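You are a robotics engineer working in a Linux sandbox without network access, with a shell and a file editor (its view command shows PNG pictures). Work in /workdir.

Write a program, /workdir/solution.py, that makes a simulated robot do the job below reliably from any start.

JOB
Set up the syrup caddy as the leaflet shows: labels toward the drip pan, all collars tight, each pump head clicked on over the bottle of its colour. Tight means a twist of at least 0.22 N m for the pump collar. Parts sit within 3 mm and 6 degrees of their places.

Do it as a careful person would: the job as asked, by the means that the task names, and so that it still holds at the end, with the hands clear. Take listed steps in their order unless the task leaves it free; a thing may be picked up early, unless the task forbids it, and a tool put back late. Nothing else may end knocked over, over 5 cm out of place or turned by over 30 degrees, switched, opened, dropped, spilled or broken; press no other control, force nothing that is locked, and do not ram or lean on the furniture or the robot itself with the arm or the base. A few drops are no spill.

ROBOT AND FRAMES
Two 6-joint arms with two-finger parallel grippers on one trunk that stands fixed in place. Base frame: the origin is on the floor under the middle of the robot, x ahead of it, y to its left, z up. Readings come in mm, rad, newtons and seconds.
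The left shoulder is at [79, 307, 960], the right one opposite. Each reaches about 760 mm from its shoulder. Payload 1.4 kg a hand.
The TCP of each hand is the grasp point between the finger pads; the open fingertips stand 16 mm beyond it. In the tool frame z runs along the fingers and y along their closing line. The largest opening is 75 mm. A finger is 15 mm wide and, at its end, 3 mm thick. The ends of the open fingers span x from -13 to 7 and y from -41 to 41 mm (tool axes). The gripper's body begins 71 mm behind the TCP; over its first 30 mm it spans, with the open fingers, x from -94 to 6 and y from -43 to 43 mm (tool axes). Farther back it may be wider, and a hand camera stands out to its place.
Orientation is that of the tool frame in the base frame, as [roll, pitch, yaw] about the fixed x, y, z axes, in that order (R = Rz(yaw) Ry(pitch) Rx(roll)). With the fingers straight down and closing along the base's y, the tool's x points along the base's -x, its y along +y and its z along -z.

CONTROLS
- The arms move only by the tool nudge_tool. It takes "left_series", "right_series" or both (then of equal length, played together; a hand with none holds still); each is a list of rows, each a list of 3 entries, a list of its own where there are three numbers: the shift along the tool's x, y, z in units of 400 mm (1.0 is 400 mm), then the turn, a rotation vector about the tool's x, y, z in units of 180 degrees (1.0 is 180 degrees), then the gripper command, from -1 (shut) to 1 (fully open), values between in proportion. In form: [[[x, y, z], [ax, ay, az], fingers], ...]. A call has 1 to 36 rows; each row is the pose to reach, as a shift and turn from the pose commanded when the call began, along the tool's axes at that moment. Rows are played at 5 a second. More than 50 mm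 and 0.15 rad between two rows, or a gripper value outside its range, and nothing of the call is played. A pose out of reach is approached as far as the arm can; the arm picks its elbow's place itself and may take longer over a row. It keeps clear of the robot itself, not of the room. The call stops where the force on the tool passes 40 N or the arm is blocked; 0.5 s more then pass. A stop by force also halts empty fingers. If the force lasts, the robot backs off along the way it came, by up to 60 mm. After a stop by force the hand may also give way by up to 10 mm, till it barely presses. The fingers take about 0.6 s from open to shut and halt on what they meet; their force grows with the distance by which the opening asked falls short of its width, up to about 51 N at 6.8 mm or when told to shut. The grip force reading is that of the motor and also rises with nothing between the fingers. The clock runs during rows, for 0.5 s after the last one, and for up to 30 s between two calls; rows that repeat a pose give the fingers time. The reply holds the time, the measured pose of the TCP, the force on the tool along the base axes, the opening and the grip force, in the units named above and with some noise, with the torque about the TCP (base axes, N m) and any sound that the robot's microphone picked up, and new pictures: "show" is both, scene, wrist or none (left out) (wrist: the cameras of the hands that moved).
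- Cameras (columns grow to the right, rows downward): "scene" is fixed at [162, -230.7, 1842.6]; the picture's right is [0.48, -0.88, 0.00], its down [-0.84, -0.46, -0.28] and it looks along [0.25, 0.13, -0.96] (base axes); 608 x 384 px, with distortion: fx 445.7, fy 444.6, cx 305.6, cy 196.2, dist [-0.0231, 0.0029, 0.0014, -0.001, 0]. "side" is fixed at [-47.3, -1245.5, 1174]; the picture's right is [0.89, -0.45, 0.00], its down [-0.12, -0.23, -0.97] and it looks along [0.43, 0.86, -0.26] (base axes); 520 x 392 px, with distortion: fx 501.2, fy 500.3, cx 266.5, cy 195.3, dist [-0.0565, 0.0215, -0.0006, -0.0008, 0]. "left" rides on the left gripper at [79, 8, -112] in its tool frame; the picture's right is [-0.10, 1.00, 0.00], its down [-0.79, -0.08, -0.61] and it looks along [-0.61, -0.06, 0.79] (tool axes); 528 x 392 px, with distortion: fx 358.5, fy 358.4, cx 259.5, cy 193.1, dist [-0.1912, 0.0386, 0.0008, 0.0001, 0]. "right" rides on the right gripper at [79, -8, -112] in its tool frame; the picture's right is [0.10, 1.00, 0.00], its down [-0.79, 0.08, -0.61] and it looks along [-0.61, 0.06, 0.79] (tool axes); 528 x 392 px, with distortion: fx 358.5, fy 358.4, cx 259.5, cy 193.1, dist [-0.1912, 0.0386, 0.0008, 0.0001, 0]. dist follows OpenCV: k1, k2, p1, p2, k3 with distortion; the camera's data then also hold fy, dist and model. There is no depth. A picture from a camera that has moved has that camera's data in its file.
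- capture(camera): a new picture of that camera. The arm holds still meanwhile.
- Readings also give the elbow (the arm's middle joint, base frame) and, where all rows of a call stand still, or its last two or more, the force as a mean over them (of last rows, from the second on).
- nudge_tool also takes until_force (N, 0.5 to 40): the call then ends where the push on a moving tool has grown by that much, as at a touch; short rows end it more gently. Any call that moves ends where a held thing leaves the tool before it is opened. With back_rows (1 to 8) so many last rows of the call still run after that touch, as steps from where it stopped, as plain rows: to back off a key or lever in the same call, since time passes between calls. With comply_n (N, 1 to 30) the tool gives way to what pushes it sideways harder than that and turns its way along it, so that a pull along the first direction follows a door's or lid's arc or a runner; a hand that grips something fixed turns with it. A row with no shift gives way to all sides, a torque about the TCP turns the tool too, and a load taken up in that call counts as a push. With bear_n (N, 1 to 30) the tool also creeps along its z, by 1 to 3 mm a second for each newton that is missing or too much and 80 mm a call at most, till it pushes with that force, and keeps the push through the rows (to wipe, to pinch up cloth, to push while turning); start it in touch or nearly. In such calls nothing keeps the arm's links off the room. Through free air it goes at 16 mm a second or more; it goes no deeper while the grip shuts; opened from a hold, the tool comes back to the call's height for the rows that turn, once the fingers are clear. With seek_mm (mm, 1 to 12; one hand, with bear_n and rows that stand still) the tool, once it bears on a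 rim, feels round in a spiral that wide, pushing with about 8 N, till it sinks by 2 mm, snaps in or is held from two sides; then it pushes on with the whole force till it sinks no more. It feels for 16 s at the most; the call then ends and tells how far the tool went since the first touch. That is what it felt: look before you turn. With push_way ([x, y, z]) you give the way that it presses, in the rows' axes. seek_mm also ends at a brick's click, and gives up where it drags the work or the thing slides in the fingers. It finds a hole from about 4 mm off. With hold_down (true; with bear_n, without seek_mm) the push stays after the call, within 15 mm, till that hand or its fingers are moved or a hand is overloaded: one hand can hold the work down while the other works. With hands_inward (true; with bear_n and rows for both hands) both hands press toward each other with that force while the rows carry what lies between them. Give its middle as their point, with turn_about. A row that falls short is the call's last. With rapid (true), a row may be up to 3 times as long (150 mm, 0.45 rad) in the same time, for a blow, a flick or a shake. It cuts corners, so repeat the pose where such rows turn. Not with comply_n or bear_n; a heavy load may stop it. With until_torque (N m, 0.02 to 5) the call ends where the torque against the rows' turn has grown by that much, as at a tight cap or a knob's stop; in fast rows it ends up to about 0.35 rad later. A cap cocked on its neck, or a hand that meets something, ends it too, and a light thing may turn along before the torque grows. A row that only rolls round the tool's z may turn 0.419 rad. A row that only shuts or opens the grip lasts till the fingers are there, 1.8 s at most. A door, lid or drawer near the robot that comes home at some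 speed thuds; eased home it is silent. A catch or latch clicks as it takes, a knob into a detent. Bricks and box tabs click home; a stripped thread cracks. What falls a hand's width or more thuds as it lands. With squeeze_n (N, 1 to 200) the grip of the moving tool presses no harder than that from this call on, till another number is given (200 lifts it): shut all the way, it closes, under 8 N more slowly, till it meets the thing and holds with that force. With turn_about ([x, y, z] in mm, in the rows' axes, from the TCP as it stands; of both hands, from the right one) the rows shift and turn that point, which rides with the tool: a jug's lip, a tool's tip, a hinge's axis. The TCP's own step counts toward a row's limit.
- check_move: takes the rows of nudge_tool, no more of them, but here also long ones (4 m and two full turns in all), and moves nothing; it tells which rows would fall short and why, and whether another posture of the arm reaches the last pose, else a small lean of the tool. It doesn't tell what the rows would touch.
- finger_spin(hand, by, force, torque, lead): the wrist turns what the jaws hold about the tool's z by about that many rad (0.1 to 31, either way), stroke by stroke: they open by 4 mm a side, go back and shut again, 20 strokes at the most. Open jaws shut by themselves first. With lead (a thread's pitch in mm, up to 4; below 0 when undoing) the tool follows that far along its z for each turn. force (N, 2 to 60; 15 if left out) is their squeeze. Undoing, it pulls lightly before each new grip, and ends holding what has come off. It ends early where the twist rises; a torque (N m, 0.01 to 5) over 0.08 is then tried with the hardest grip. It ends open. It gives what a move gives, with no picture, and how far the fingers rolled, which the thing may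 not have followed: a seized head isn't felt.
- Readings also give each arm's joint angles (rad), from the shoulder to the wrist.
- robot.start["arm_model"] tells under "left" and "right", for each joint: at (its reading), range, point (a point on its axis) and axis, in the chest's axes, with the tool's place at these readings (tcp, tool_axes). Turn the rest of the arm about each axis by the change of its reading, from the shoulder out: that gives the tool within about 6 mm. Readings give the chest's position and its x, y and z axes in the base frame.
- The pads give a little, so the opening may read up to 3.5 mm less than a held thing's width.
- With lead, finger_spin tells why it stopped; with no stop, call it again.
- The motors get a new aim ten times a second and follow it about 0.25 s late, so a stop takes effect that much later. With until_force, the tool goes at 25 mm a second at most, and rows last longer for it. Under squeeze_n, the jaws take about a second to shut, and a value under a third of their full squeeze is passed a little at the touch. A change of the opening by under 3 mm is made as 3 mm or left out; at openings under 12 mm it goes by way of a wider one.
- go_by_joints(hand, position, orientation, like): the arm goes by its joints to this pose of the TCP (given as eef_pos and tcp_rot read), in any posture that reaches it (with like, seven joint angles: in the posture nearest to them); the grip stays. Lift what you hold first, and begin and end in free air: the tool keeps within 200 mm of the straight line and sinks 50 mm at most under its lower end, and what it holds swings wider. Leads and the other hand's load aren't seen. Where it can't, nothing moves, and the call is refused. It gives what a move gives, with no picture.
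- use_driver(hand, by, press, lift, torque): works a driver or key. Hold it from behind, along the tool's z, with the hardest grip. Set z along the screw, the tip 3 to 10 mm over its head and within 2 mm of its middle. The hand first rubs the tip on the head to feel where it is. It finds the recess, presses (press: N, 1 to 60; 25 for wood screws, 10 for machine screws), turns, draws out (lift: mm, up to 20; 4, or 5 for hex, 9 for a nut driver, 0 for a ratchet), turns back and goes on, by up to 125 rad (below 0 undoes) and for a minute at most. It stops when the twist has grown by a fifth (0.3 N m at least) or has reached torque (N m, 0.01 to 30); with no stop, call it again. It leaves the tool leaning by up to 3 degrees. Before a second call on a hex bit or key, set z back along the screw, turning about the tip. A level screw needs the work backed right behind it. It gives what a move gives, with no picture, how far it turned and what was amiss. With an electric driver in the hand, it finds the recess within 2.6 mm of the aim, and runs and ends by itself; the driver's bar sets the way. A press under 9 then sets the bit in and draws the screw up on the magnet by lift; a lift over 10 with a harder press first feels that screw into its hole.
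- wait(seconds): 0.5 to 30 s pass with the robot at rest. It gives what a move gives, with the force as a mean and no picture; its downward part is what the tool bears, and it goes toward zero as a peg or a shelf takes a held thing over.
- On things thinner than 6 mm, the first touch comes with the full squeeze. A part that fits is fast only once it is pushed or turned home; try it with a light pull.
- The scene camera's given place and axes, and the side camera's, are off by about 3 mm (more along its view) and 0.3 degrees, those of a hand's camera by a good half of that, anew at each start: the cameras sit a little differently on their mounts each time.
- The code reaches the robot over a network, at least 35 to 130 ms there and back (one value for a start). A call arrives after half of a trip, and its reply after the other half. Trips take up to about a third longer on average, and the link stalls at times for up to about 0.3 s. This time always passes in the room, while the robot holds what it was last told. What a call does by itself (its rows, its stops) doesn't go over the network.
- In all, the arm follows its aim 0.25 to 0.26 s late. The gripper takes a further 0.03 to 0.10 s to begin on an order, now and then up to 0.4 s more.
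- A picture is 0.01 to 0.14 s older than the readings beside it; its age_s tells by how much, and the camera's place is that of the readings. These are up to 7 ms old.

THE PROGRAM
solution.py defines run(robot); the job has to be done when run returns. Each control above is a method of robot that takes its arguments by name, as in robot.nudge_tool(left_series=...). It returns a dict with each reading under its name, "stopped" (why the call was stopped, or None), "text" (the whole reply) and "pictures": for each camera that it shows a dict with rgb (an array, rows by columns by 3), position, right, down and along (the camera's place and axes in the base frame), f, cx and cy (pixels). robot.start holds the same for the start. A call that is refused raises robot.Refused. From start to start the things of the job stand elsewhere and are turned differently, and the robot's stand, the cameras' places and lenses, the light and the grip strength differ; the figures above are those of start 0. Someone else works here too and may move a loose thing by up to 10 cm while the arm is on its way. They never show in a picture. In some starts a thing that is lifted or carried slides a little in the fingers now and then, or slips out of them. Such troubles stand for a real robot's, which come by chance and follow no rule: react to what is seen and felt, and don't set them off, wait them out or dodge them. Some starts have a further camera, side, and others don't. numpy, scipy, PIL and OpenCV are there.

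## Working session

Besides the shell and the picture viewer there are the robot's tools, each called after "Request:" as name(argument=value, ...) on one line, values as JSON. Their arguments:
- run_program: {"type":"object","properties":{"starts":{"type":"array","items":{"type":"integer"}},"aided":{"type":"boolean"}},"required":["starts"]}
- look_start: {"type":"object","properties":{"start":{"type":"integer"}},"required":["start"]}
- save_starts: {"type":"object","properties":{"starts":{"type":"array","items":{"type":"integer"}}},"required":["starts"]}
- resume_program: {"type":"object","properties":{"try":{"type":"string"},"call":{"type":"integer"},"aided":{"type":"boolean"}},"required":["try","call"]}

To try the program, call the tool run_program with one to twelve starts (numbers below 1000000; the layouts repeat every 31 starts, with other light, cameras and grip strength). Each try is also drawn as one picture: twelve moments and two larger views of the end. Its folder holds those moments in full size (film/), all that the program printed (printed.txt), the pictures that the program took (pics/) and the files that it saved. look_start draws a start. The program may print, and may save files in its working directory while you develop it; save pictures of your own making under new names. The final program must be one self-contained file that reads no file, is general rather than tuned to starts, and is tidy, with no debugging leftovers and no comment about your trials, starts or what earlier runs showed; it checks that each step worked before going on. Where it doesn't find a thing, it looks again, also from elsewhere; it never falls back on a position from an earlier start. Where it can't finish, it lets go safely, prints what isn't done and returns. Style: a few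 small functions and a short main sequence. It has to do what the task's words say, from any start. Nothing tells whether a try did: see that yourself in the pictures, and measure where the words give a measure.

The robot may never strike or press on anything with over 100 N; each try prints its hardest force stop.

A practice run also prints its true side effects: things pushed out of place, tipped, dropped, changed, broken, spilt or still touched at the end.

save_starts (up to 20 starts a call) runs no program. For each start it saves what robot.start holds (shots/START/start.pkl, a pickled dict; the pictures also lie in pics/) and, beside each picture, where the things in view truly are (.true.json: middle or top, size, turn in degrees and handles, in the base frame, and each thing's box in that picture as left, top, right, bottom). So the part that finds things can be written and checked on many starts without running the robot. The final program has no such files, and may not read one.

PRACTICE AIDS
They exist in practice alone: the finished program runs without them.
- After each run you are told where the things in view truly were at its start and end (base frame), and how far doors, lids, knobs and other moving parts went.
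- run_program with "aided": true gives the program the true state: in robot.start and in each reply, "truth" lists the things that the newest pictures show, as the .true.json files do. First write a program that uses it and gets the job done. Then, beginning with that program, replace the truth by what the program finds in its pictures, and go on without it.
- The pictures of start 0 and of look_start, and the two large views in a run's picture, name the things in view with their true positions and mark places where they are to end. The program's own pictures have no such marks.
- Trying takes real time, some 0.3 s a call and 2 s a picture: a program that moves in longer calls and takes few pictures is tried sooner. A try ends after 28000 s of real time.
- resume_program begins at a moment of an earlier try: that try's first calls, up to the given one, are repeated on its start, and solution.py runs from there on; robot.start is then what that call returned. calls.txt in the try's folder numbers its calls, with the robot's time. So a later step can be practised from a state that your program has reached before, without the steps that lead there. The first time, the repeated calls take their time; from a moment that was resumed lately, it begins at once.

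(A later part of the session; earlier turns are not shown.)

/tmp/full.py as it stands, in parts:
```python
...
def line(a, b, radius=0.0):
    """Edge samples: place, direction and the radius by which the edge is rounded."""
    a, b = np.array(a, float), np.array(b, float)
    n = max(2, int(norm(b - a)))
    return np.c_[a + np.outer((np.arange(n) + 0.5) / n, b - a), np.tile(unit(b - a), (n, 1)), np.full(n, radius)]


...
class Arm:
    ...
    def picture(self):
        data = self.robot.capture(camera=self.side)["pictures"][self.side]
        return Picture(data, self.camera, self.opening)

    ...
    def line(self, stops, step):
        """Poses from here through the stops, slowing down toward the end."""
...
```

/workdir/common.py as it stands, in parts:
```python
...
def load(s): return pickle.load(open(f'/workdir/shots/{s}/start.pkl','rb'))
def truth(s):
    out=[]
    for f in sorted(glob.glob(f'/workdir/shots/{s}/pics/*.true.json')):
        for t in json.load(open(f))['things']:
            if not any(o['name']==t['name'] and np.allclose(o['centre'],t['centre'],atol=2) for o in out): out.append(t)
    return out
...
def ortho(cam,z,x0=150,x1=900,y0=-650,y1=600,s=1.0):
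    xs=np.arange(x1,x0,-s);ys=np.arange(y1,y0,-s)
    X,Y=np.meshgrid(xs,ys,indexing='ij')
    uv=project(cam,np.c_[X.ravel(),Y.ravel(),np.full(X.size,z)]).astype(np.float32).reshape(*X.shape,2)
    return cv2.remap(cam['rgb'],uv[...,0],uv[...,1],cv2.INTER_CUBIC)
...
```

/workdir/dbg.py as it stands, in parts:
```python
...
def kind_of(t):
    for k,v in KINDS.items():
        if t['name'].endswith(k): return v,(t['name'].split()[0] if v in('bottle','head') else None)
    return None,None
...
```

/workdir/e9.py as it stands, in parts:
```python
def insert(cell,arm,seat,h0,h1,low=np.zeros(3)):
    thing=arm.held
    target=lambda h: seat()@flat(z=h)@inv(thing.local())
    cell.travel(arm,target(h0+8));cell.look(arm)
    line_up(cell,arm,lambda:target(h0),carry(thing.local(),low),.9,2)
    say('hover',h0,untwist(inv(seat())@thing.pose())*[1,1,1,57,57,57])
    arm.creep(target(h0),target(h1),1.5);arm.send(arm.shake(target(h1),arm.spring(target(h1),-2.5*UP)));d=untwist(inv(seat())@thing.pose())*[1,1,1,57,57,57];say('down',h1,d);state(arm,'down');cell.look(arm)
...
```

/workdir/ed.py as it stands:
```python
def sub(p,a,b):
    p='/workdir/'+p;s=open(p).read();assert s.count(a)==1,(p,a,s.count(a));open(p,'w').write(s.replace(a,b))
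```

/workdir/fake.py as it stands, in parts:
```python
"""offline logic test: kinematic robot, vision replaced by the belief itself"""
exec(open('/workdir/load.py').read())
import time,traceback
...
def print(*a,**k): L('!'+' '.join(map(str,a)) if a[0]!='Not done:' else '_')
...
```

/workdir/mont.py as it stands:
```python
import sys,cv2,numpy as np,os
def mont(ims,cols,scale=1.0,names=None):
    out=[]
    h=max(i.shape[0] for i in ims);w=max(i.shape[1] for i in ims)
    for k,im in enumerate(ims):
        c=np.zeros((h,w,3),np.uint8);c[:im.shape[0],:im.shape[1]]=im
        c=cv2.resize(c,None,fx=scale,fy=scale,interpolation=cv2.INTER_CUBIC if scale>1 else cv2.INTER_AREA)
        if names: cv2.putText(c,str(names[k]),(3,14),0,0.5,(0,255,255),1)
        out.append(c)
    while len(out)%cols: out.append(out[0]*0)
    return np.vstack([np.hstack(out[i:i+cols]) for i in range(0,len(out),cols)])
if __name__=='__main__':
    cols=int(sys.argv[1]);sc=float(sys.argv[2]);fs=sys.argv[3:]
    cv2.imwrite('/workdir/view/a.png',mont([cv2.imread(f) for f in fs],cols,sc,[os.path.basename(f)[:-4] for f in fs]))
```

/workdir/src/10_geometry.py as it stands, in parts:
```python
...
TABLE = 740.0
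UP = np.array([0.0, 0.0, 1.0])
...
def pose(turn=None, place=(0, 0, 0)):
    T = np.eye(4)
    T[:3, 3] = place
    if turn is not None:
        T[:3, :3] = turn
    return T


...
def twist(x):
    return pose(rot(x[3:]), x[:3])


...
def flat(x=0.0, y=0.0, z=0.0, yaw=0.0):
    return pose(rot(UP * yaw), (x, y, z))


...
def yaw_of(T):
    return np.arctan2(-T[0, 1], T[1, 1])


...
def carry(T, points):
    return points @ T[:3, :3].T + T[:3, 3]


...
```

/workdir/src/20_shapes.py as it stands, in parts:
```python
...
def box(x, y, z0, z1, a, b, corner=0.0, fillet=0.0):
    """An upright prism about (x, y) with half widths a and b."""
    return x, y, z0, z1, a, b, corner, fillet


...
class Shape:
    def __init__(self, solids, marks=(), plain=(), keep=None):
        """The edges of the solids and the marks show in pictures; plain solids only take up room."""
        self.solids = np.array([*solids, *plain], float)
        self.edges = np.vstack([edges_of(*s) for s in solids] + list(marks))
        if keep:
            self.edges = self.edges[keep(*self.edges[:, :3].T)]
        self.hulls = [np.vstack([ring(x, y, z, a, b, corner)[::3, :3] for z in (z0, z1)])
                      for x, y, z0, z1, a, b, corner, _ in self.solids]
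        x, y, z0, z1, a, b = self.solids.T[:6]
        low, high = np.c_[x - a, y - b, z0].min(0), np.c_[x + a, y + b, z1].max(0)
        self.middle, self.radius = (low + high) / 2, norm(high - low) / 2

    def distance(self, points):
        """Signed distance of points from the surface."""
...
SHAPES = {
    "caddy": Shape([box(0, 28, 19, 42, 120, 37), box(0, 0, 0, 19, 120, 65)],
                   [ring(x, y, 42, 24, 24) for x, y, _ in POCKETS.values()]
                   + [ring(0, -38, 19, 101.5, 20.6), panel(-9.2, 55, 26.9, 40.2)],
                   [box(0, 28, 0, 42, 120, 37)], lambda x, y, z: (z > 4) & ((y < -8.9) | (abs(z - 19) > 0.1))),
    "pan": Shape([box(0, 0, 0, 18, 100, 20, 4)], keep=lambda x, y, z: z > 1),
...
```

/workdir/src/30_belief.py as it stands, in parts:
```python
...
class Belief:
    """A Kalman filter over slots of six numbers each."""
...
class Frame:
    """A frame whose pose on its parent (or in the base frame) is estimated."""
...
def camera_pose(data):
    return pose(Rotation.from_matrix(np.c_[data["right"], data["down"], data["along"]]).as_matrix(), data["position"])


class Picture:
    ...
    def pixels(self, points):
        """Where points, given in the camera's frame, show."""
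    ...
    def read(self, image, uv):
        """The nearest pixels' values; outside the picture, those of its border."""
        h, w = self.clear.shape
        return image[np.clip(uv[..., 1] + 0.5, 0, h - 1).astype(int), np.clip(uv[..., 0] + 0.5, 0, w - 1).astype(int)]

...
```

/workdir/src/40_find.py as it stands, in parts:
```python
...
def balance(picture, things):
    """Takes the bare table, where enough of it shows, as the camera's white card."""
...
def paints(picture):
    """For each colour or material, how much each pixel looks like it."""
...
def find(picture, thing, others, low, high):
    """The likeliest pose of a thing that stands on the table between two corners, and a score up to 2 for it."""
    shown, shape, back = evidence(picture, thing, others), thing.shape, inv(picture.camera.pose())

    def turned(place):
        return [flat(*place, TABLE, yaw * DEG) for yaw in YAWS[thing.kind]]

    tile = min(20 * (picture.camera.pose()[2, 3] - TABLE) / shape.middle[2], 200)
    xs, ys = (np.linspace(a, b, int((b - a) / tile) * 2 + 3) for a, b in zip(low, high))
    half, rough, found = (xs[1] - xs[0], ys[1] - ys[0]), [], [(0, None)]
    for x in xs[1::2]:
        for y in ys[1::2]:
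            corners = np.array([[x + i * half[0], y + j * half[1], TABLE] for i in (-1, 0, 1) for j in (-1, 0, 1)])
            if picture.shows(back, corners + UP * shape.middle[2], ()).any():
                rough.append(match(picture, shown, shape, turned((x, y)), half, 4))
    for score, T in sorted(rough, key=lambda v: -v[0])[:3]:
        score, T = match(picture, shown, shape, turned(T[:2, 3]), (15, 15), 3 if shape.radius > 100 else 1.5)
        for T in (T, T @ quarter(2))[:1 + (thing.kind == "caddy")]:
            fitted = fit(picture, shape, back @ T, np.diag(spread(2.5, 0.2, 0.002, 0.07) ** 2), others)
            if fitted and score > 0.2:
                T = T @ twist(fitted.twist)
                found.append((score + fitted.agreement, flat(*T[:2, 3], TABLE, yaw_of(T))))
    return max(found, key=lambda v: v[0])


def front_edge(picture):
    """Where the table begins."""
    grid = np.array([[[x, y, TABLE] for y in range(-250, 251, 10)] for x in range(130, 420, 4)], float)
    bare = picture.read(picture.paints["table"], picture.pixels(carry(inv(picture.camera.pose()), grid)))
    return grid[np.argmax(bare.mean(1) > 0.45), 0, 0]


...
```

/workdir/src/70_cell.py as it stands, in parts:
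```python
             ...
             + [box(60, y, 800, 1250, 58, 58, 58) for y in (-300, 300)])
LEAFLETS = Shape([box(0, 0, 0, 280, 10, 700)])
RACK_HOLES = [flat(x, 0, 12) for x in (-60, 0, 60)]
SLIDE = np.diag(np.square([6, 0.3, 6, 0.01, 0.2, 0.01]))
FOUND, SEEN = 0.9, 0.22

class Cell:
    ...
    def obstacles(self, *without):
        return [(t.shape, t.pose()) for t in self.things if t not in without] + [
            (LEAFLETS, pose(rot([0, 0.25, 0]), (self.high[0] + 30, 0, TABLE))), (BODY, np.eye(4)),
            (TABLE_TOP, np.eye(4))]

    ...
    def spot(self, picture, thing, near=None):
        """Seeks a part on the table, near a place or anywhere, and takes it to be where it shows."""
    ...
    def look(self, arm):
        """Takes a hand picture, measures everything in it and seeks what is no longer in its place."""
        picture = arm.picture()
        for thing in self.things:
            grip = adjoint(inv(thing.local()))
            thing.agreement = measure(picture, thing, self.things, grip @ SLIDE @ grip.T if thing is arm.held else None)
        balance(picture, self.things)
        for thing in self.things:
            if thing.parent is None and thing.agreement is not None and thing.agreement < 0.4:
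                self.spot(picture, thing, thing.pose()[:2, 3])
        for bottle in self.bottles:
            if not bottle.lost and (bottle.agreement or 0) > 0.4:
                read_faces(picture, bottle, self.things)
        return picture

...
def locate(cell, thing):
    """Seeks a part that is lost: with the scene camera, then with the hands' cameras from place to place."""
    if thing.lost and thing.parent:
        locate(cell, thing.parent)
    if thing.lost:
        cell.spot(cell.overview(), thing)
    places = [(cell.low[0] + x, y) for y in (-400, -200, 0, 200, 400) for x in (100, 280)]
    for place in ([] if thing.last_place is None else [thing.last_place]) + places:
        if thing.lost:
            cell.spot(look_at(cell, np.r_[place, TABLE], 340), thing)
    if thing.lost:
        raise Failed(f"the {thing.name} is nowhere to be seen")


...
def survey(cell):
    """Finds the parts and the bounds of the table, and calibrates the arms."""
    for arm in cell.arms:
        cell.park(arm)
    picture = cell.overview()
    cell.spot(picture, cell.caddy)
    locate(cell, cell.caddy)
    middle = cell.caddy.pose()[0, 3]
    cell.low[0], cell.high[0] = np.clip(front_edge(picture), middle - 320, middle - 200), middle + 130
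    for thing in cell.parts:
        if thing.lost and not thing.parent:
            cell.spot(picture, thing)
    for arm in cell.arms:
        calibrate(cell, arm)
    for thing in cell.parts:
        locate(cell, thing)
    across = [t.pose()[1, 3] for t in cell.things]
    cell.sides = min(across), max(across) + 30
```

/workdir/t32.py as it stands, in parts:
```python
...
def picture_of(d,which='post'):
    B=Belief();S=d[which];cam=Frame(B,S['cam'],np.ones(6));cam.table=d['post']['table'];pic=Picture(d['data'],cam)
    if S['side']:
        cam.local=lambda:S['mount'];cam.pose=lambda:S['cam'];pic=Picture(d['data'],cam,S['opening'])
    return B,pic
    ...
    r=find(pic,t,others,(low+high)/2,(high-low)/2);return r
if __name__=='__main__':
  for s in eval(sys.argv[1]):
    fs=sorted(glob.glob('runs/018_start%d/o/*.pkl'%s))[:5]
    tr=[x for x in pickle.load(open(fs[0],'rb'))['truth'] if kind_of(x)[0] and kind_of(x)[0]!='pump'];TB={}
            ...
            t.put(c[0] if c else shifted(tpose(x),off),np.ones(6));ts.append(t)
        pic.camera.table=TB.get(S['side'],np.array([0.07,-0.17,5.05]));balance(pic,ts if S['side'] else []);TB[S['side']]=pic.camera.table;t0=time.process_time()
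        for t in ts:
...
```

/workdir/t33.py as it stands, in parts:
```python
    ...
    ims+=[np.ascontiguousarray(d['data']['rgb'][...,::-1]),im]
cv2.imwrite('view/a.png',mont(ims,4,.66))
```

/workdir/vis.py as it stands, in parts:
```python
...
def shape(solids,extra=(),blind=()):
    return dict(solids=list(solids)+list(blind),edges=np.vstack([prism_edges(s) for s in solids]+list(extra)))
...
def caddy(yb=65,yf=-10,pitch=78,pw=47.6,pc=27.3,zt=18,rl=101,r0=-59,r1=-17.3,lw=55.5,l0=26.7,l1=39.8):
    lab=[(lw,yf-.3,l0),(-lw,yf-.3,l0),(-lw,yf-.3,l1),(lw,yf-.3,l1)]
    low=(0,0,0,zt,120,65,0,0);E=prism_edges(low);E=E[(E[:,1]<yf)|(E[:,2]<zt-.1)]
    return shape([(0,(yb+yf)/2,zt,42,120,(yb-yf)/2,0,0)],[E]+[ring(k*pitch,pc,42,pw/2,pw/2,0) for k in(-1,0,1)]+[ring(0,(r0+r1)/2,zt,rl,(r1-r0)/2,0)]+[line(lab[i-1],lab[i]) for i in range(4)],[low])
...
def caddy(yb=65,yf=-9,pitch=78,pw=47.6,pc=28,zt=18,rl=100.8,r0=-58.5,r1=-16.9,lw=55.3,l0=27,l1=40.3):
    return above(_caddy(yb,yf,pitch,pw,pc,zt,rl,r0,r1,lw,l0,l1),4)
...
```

```bash
cd /workdir && cat load.py common.py && ls runs | tail -14 && python3 - <<'E'
exec(open('/workdir/load.py').read())
import collections
R=collections.defaultdict(list)
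for n in range(31):
    tr=common.truth(n);c=[t for t in tr if 'caddy' in t['name']][0]
    for t in tr:
        R[t['name'].replace('yellow ','').replace('red ','').replace('blue ','')].append([t['centre'][0],t['centre'][1],t['centre'][0]-c['centre'][0],t['centre'][1]-c['centre'][1]])
for k,v in R.items():
    v=np.array(v);print(k,len(v),v.min(0).round(),v.max(0).round())
E
```

```text
import glob,sys
for f in sorted(glob.glob('/workdir/src/*.py')): exec(compile(open(f).read(),f,'exec'))
exec(open('/workdir/dbg.py').read())
from mont import mont
import common
np.set_printoptions(precision=2,suppress=True,linewidth=190)
import json,pickle,glob,numpy as np,cv2
def load(s): return pickle.load(open(f'/workdir/shots/{s}/start.pkl','rb'))
def truth(s):
    out=[]
    for f in sorted(glob.glob(f'/workdir/shots/{s}/pics/*.true.json')):
        for t in json.load(open(f))['things']:
            if not any(o['name']==t['name'] and np.allclose(o['centre'],t['centre'],atol=2) for o in out): out.append(t)
    return out
def project(cam,P):
    P=np.atleast_2d(np.asarray(P,float))-cam['position']
    x=P@cam['right'];y=P@cam['down'];z=P@cam['along']
    x=x/z;y=y/z;r2=x*x+y*y;k1,k2,p1,p2,k3=cam['dist']
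    g=1+k1*r2+k2*r2*r2+k3*r2**3
    return np.c_[cam['f']*(x*g+2*p1*x*y+p2*(r2+2*x*x))+cam['cx'],cam['fy']*(y*g+p1*(r2+2*y*y)+2*p2*x*y)+cam['cy']]
def ortho(cam,z,x0=150,x1=900,y0=-650,y1=600,s=1.0):
    xs=np.arange(x1,x0,-s);ys=np.arange(y1,y0,-s)
    X,Y=np.meshgrid(xs,ys,indexing='ij')
    uv=project(cam,np.c_[X.ravel(),Y.ravel(),np.full(X.size,z)]).astype(np.float32).reshape(*X.shape,2)
    return cv2.remap(cam['rgb'],uv[...,0],uv[...,1],cv2.INTER_CUBIC)
def grid(im,x0,y0,x1,y1,k,step=20):
    c=cv2.resize(im[y0:y1,x0:x1],None,fx=k,fy=k,interpolation=cv2.INTER_CUBIC)
    for x in range((x0+step-1)//step*step,x1,step):
        X=int((x-x0+.5)*k);cv2.line(c,(X,0),(X,8),(0,255,255),1);cv2.putText(c,str(x),(X-12,20),0,0.4,(0,255,255),1)
    for y in range((y0+step-1)//step*step,y1,step):
        Y=int((y-y0+.5)*k);cv2.line(c,(0,Y),(8,Y),(0,255,255),1);cv2.putText(c,str(y),(10,Y+4),0,0.4,(0,255,255),1)
    return c
016_start3
017_start28
018_start11
018_start13
018_start14
018_start16
018_start2
018_start21
018_start22
018_start27
018_start30
018_start4
018_start6
018_start8
syrup caddy 31 [ 452. -371.    0.    0.] [623.  64.   0.   0.]
syrup bottle 93 [ 260. -240. -216.  113.] [669. 469. 116. 513.]
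syrup pump 93 [ 330. -550. -202. -343.] [ 615. -184.   70. -179.]
steel drip pan 31 [ 269. -411. -227. -220.] [524.   8. -36. 107.]
pump collar 93 [ 221. -253. -262.  -68.] [629. 435.  72. 501.]
pump head 93 [ 216. -167. -236.  -79.] [656. 468.  78. 502.]
white welcome box right back ear 11 [ 335.  376. -179.  692.] [ 435.  576. -139.  747.]
white welcome box right lid wing 17 [ 294.  362. -173.  498.] [ 445.  612. -115.  628.]
pump rack 19 [ 390. -477. -143. -341.] [ 555. -229.   10. -187.]
white welcome box lid flap 14 [445. 259. -78. 447.] [545. 509.  14. 532.]
white welcome box right side 1 [ 335.  492. -139.  863.] [ 335.  492. -139.  863.]
```

```bash
cd /workdir && cat > t34.py <<'E'
exec(open('/workdir/t32.py').read().split("if __name__")[0])
ims=[]
for s in [2,4,6,8,11,13,14,16,21,22,27,30]:
    f=sorted(glob.glob('runs/018_start%d/o/*.pkl'%s))[0];d=pickle.load(open(f,'rb'));B,pic=picture_of(d)
    pic.camera.table=np.array([0.07,-0.17,5.05]);balance(pic,[])
    c=[t for t in d['truth'] if 'caddy' in t['name']][0]['centre']
    grid = np.array([[[x, y, TABLE] for y in range(-250, 251, 10)] for x in range(130, 420, 4)], float)
    bare = pic.read(pic.paints["table"], pic.pixels(carry(inv(pic.camera.pose()), grid)))
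    print(s,c[0],front_edge(pic),(bare.mean(1)[::3]*9.9).astype(int))
    cam=dict(d['data'])
    im=common.ortho(cam,740,50,850,-700,700,2.2)[...,::-1].copy()
    cv2.line(im,(0,int((850-front_edge(pic))/2.2)),(700,int((850-front_edge(pic))/2.2)),(0,0,255),1)
    cv2.putText(im,str(s),(5,20),0,.7,(0,255,255),2);ims.append(im)
cv2.imwrite('view/a.png',np.vstack([np.hstack(ims[i:i+3]) for i in range(0,12,3)]))
E
python3 t34.py
```

```text
2 544.0 286.0 [0 0 1 0 1 0 0 0 1 1 1 1 1 8 9 9 8 7 7 7 7 8 8 8 7]
4 499.0 202.0 [0 0 0 0 0 0 4 5 0 3 9 9 9 9 8 7 7 7 8 8 8 8 8 8 8]
6 514.0 242.0 [0 0 0 0 0 0 0 0 1 0 9 9 9 9 9 8 7 6 6 7 8 8 7 7 6]
8 500.0 178.0 [0 0 0 0 6 9 8 8 0 8 8 8 8 7 7 7 7 8 9 9 9 8 8 9 9]
11 617.0 306.0 [0 0 0 1 1 2 2 3 3 4 4 4 3 4 4 0 5 9 9 9 9 9 8 9 8]
13 539.0 190.0 [0 0 0 3 3 4 6 6 6 6 5 6 0 9 9 8 7 6 7 7 8 9 9 9 9]
14 588.0 250.0 [0 0 0 0 1 2 3 4 4 4 4 4 4 4 4 5 0 9 9 8 8 8 8 5 5]
16 547.0 274.0 [0 0 0 0 0 0 0 1 2 2 2 2 4 0 9 9 9 9 8 7 7 7 7 7 7]
21 555.0 270.0 [0 0 0 0 0 0 0 0 2 3 2 3 0 9 9 9 8 7 7 8 8 8 8 7 8]
22 561.0 194.0 [0 0 0 0 3 4 4 5 6 6 6 6 6 6 6 6 0 8 9 8 8 8 8 8 8]
27 481.0 266.0 [0 0 0 0 0 0 0 0 0 2 2 3 0 9 9 8 8 8 7 7 7 8 9 9 3]
30 474.0 234.0 [0 0 2 2 2 1 0 0 0 9 8 7 8 8 8 9 9 9 9 8 8 7 7 7 7]
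```

View /workdir/view/a.png

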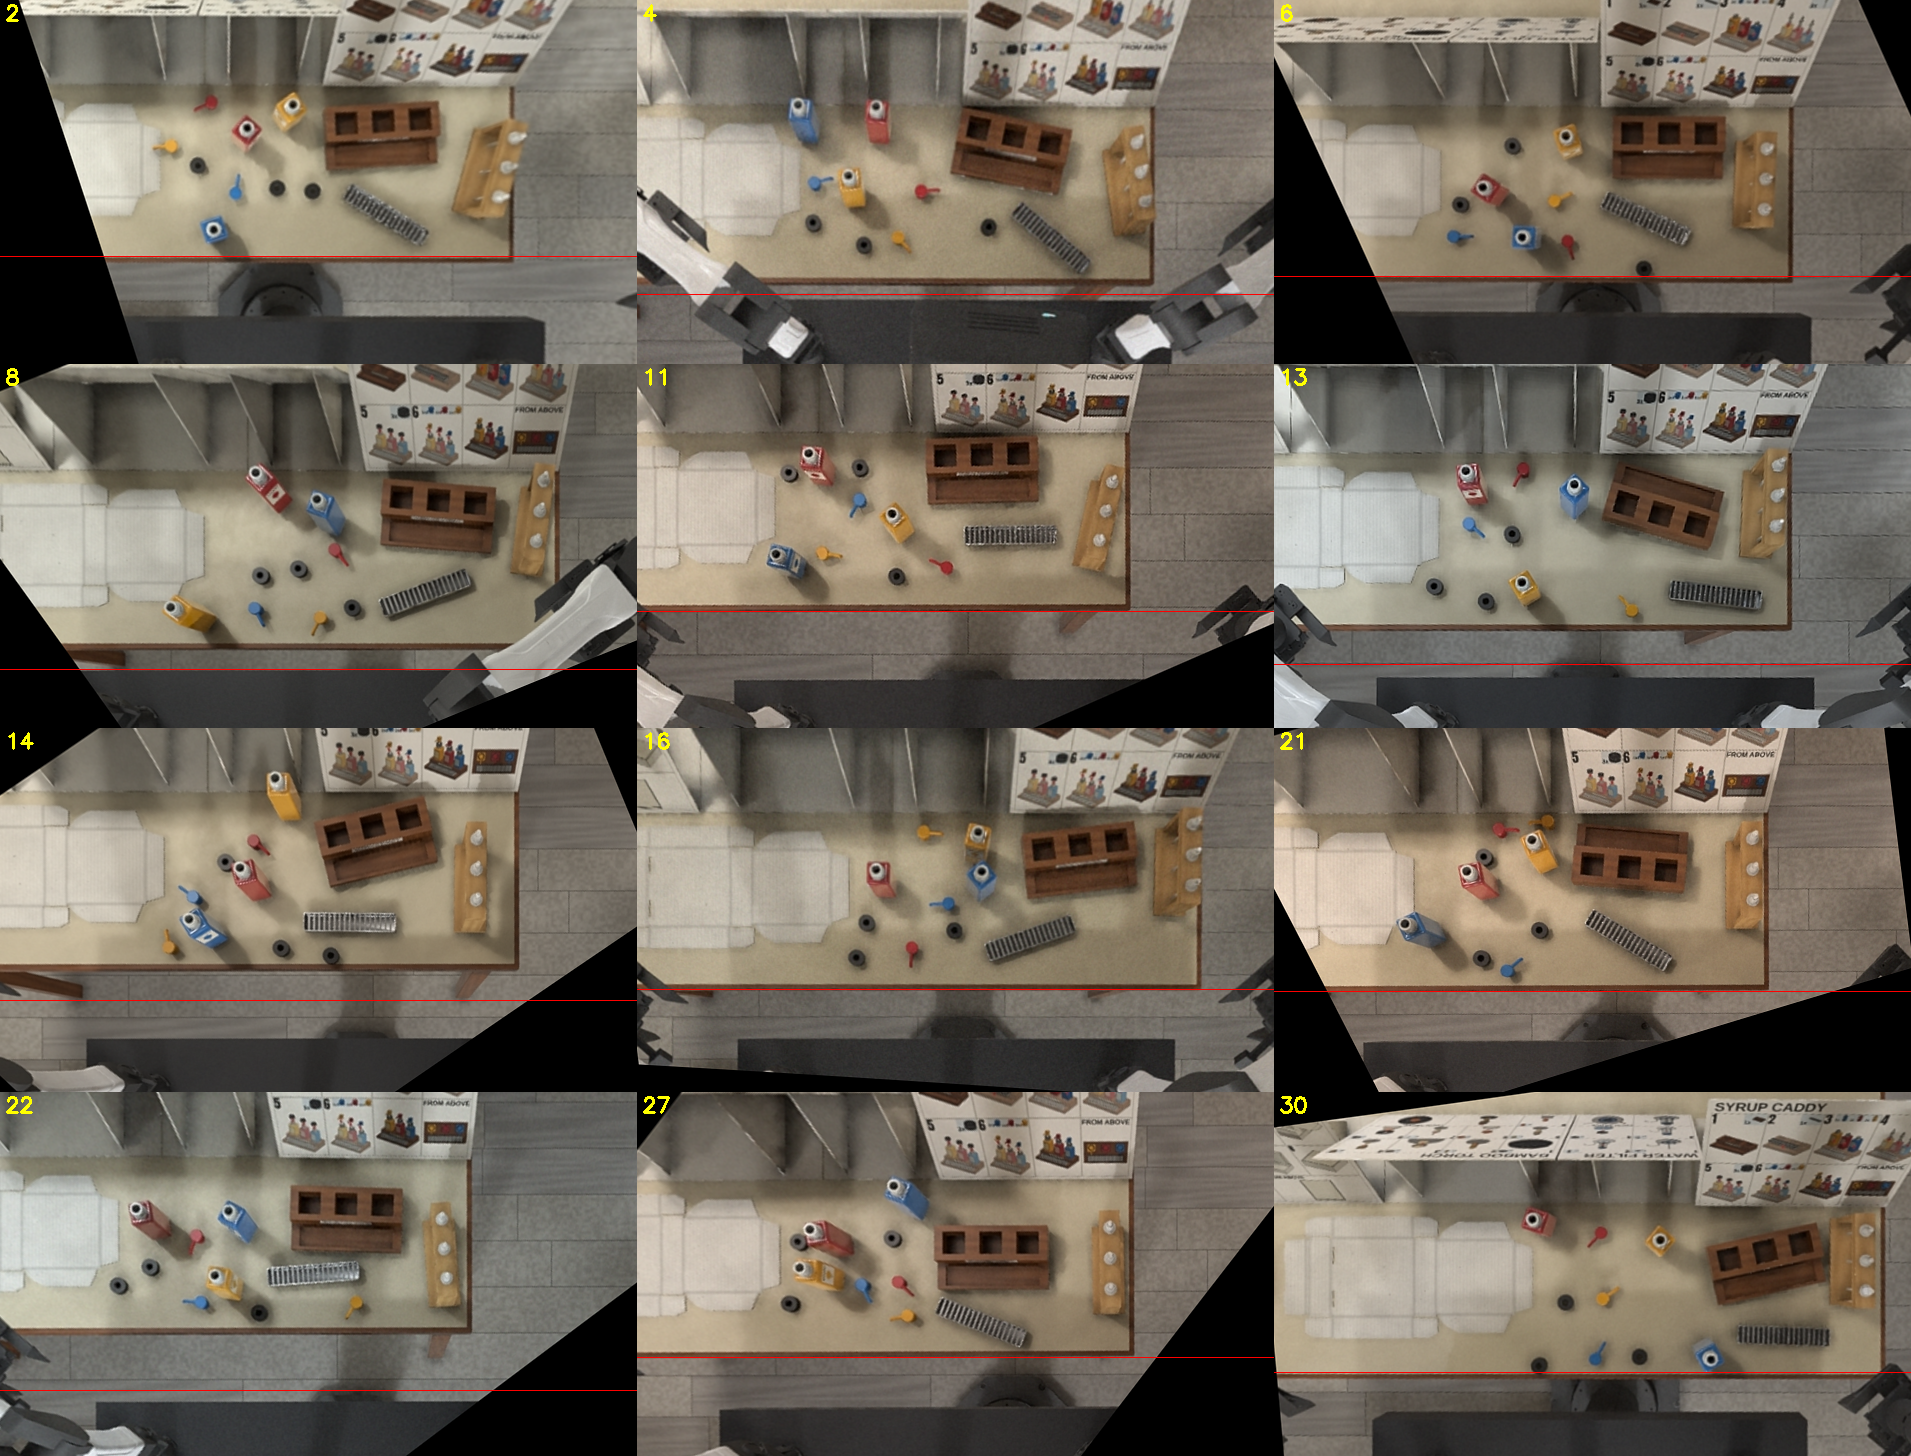

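```bash
cd /workdir && ls shots/*/pics/*side.png | head -20; python3 - <<'E'
import cv2,glob,numpy as np
fs=sorted(glob.glob('shots/*/pics/*side.png'))[:6]
ims=[cv2.resize(cv2.imread(f),None,fx=1.25,fy=1.25,interpolation=cv2.INTER_CUBIC) for f in fs]
cv2.imwrite('view/a.png',np.vstack([np.hstack(ims[:3]),np.hstack(ims[3:6])]))
E
```

```text
shots/0/pics/000_side.png
shots/1/pics/000_side.png
shots/10/pics/000_side.png
shots/11/pics/000_side.png
shots/12/pics/000_side.png
shots/13/pics/000_side.png
shots/14/pics/000_side.png
shots/15/pics/000_side.png
shots/16/pics/000_side.png
shots/17/pics/000_side.png
shots/18/pics/000_side.png
shots/19/pics/000_side.png
shots/2/pics/000_side.png
shots/20/pics/000_side.png
shots/21/pics/000_side.png
shots/22/pics/000_side.png
shots/23/pics/000_side.png
shots/24/pics/000_side.png
shots/25/pics/000_side.png
shots/26/pics/000_side.png
```

View /workdir/view/a.png

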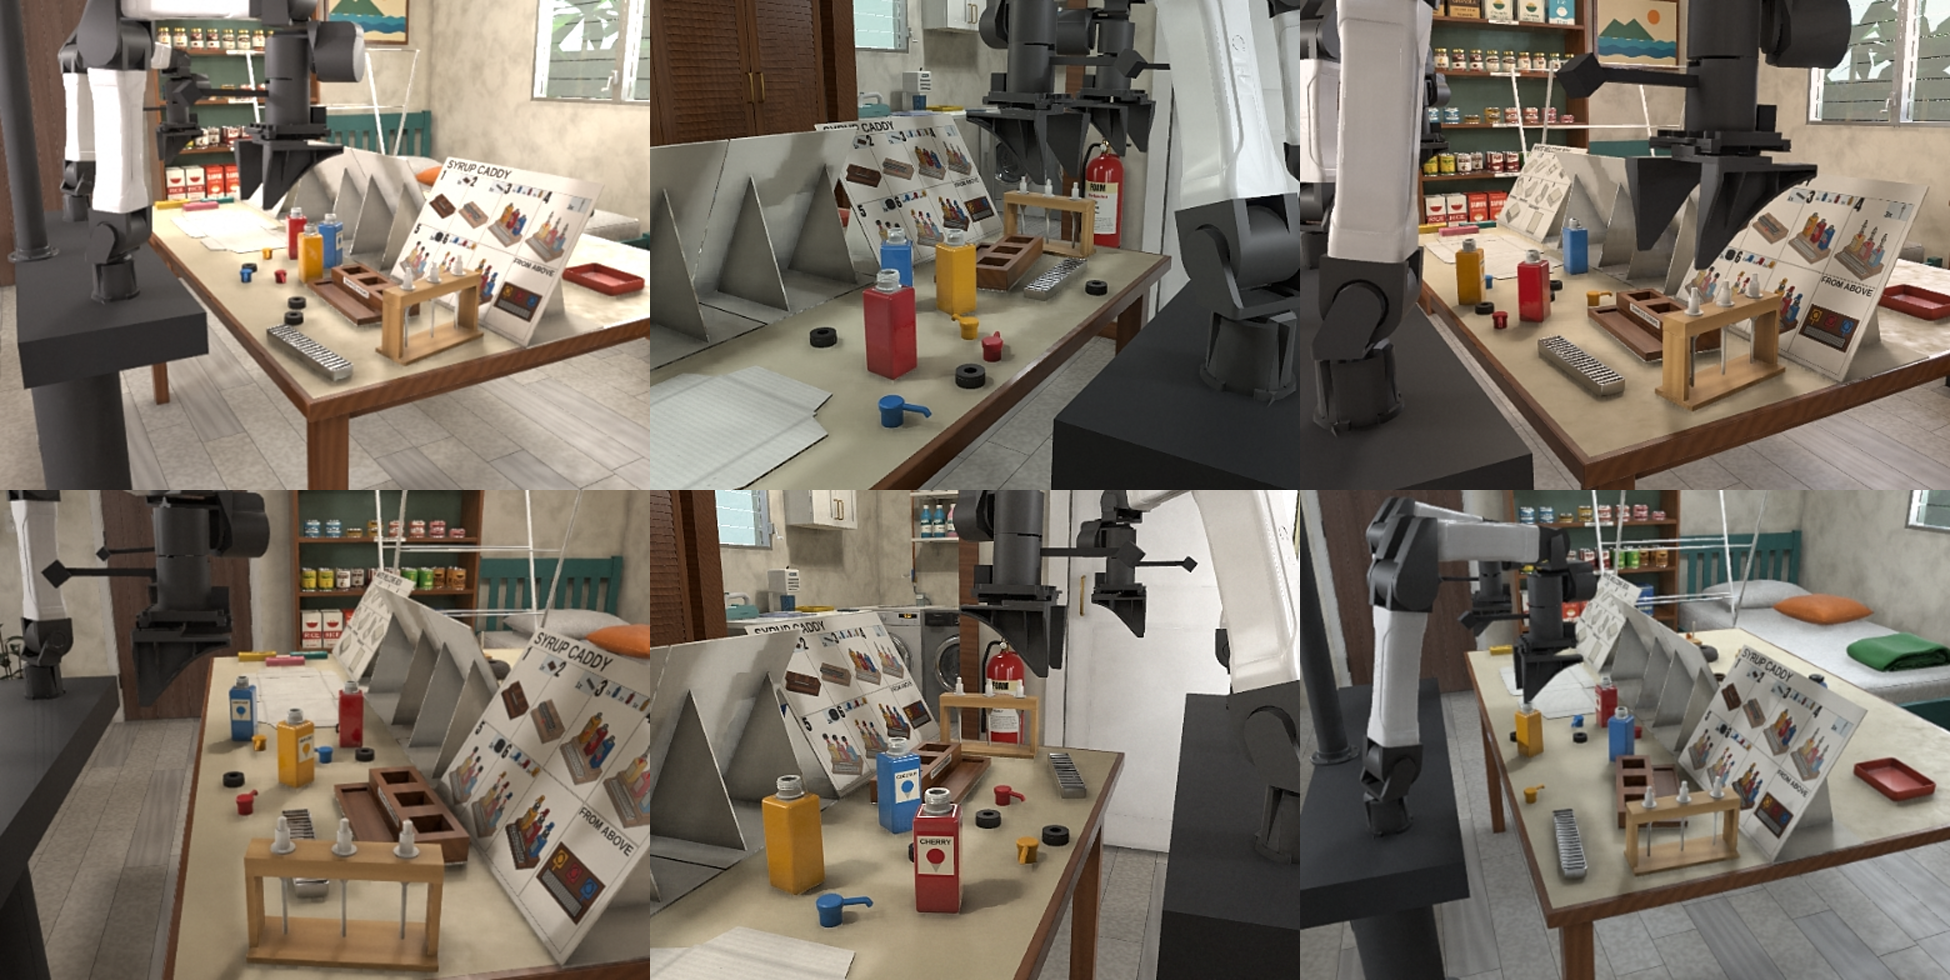

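```bash
cd /workdir && cat > /tmp/p.py <<'E'
import sys;sys.path.insert(0,'/workdir')
from ed import sub
sub('src/40_find.py','''    grid = np.array([[[x, y, TABLE] for y in range(-250, 251, 10)] for x in range(130, 420, 4)], float)
    bare = picture.read(picture.paints["table"], picture.pixels(carry(inv(picture.camera.pose()), grid)))
    return grid[np.argmax(bare.mean(1) > 0.45), 0, 0]
''','''    grid = np.array([[[x, y, TABLE] for y in range(-250, 251, 10)] for x in range(390, 170, -2)], float)
    bare = picture.read(picture.paints["table"], picture.pixels(carry(inv(picture.camera.pose()), grid))).mean(1)
    return grid[np.argmax(bare < bare.min() + 0.25), 0, 0] - 8
''')
sub('src/40_find.py','''            if fitted and score > 0.2:
                T = T @ twist(fitted.twist)
                found.append((score + fitted.agreement, flat(*T[:2, 3], TABLE, yaw_of(T))))
''','''            if fitted and score > 0.25:
                T = T @ twist(fitted.twist)
                foot = carry(T, shape.footprint)
                gaps = [other.distance(carry(inv(P) @ back, foot)).min() for other, P in others]
                if min([*gaps, foot[:, 0].min() - low[0] + 10]) > -4:
                    found.append((score + fitted.agreement, flat(*T[:2, 3], TABLE, yaw_of(T))))
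''')
sub('src/20_shapes.py','''        x, y, z0, z1, a, b = self.solids.T[:6]
''','''        self.footprint = np.vstack(self.hulls)[::3] * [1, 1, 0] + 6 * UP
        x, y, z0, z1, a, b = self.solids.T[:6]
''')
sub('src/70_cell.py','LEAFLETS = Shape([box(0, 0, 0, 280, 10, 700)])','LEAFLETS = Shape([box(10, 0, 0, 290, 10, 700), box(-20, 0, 240, 290, 40, 700)])')
sub('src/70_cell.py','(self.high[0] + 30, 0, TABLE)','(self.high[0], 0, TABLE)')
sub('src/70_cell.py','''    cell.spot(picture, cell.caddy)
    locate(cell, cell.caddy)
    middle = cell.caddy.pose()[0, 3]
    cell.low[0], cell.high[0] = np.clip(front_edge(picture), middle - 320, middle - 200), middle + 130
    for thing in cell.parts:
        if thing.lost and not thing.parent:
            cell.spot(picture, thing)
''','''    cell.low[0] = front_edge(picture)
    cell.high[0] = cell.low[0] + TABLE_DEPTH
    for thing in cell.parts:
        if thing.lost and not thing.parent:
            cell.spot(picture, thing)
        if thing is cell.rack and not thing.lost:
            cell.low[1] = thing.pose()[1, 3] - 30
    locate(cell, cell.caddy)
''')
sub('src/70_cell.py','FOUND, SEEN = 0.9, 0.22','TABLE_DEPTH = 380\nFOUND, SEEN = 0.9, 0.22')
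sub('src/70_cell.py','''if thing.parent is None and thing.agreement is not None and thing.agreement < 0.4:''','''if thing.parent is None and thing.shape.radius < 110 and (thing.agreement or 1) < 0.4:''')
sub('src/70_cell.py','for y in (-400, -200, 0, 200, 400) for x in (100, 280)','for y in np.linspace(cell.low[1] + 60, 420, 6) for x in (100, 280)')
E
python3 /tmp/p.py; python3 - <<'E'
exec(open('/workdir/load.py').read())
print({k:round(v.radius) for k,v in SHAPES.items()})
E
sed -i 's/^        pic.camera.table=TB.get/        pic.camera.table=TB.get/' t32.py
cat > t35.py <<'E'
exec(open('/workdir/load.py').read())
for s in range(40):
    try: st=common.load(s)
    except Exception: continue
    B=Belief();d=st['pictures']['scene'];pic=Picture(d,Frame(B,camera_pose(d),np.ones(6)));balance(pic,[])
    tr=[t for t in common.truth(s) if kind_of(t)[0]];e=front_edge(pic)
    print(s,e,'near',min(t['centre'][0] for t in tr)-e,'far',max(t['centre'][0] for t in tr)-e,end=' | ')
E
python3 t35.py; python3 t34.py | cut -c1-18
```

```text
{'caddy': 138, 'pan': 102, 'bottle': 71, 'rack': 116, 'pump': 69, 'collar': 26, 'head': 33}
0 278.0 near 55.0 far 319.0 | 1 324.0 near 41.0 far 291.0 | 2 276.0 near 67.0 far 335.0 | 3 280.0 near 62.0 far 328.0 | 4 230.0 near 71.0 far 320.0 | 5 270.0 near 97.0 far 321.0 | 6 230.0 near 22.0 far 290.0 | 7 278.0 near 40.0 far 318.0 | 8 226.0 near 45.0 far 319.0 | 9 226.0 near 69.0 far 328.0 | 10 274.0 near 54.0 far 334.0 | 11 312.0 near 80.0 far 317.0 | 12 274.0 near 36.0 far 313.0 | 13 268.0 near 53.0 far 336.0 | 14 322.0 near 26.0 far 347.0 | 15 322.0 near 79.0 far 347.0 | 16 278.0 near 61.0 far 330.0 | 17 272.0 near 49.0 far 333.0 | 18 268.0 near 82.0 far 287.0 | 19 274.0 near 41.0 far 341.0 | 20 318.0 near 47.0 far 338.0 | 21 276.0 near 46.0 far 357.0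 | 22 322.0 near 40.0 far 239.0 | 23 278.0 near 33.0 far 283.0 | 24 218.0 near 51.0 far 298.0 | 25 322.0 near 59.0 far 330.0 | 26 326.0 near 51.0 far 325.0 | 27 270.0 near 74.0 far 327.0 | 28 174.0 near 42.0 far 324.0 | 29 270.0 near 38.0 far 317.0 | 30 220.0 near 32.0 far 341.0 | 31 272.0 near 61.0 far 325.0 | 32 322.0 near 43.0 far 293.0 | 33 270.0 near 73.0 far 341.0 | 34 272.0 near 70.0 far 336.0 | 35 226.0 near 75.0 far 324.0 | 36 282.0 near 85.0 far 309.0 | 37 226.0 near 26.0 far 294.0 | 38 272.0 near 46.0 far 324.0 | 39 228.0 near 43.0 far 317.0 | 2 544.0 274.0 [0 0
4 499.0 228.0 [0 0
6 514.0 230.0 [0 0
8 500.0 226.0 [0 0
11 617.0 312.0 [0 
13 539.0 268.0 [0 
14 588.0 322.0 [0 
16 547.0 278.0 [0 
21 555.0 274.0 [0 
22 561.0 324.0 [0 
27 481.0 270.0 [0 
30 474.0 222.0 [0 
```

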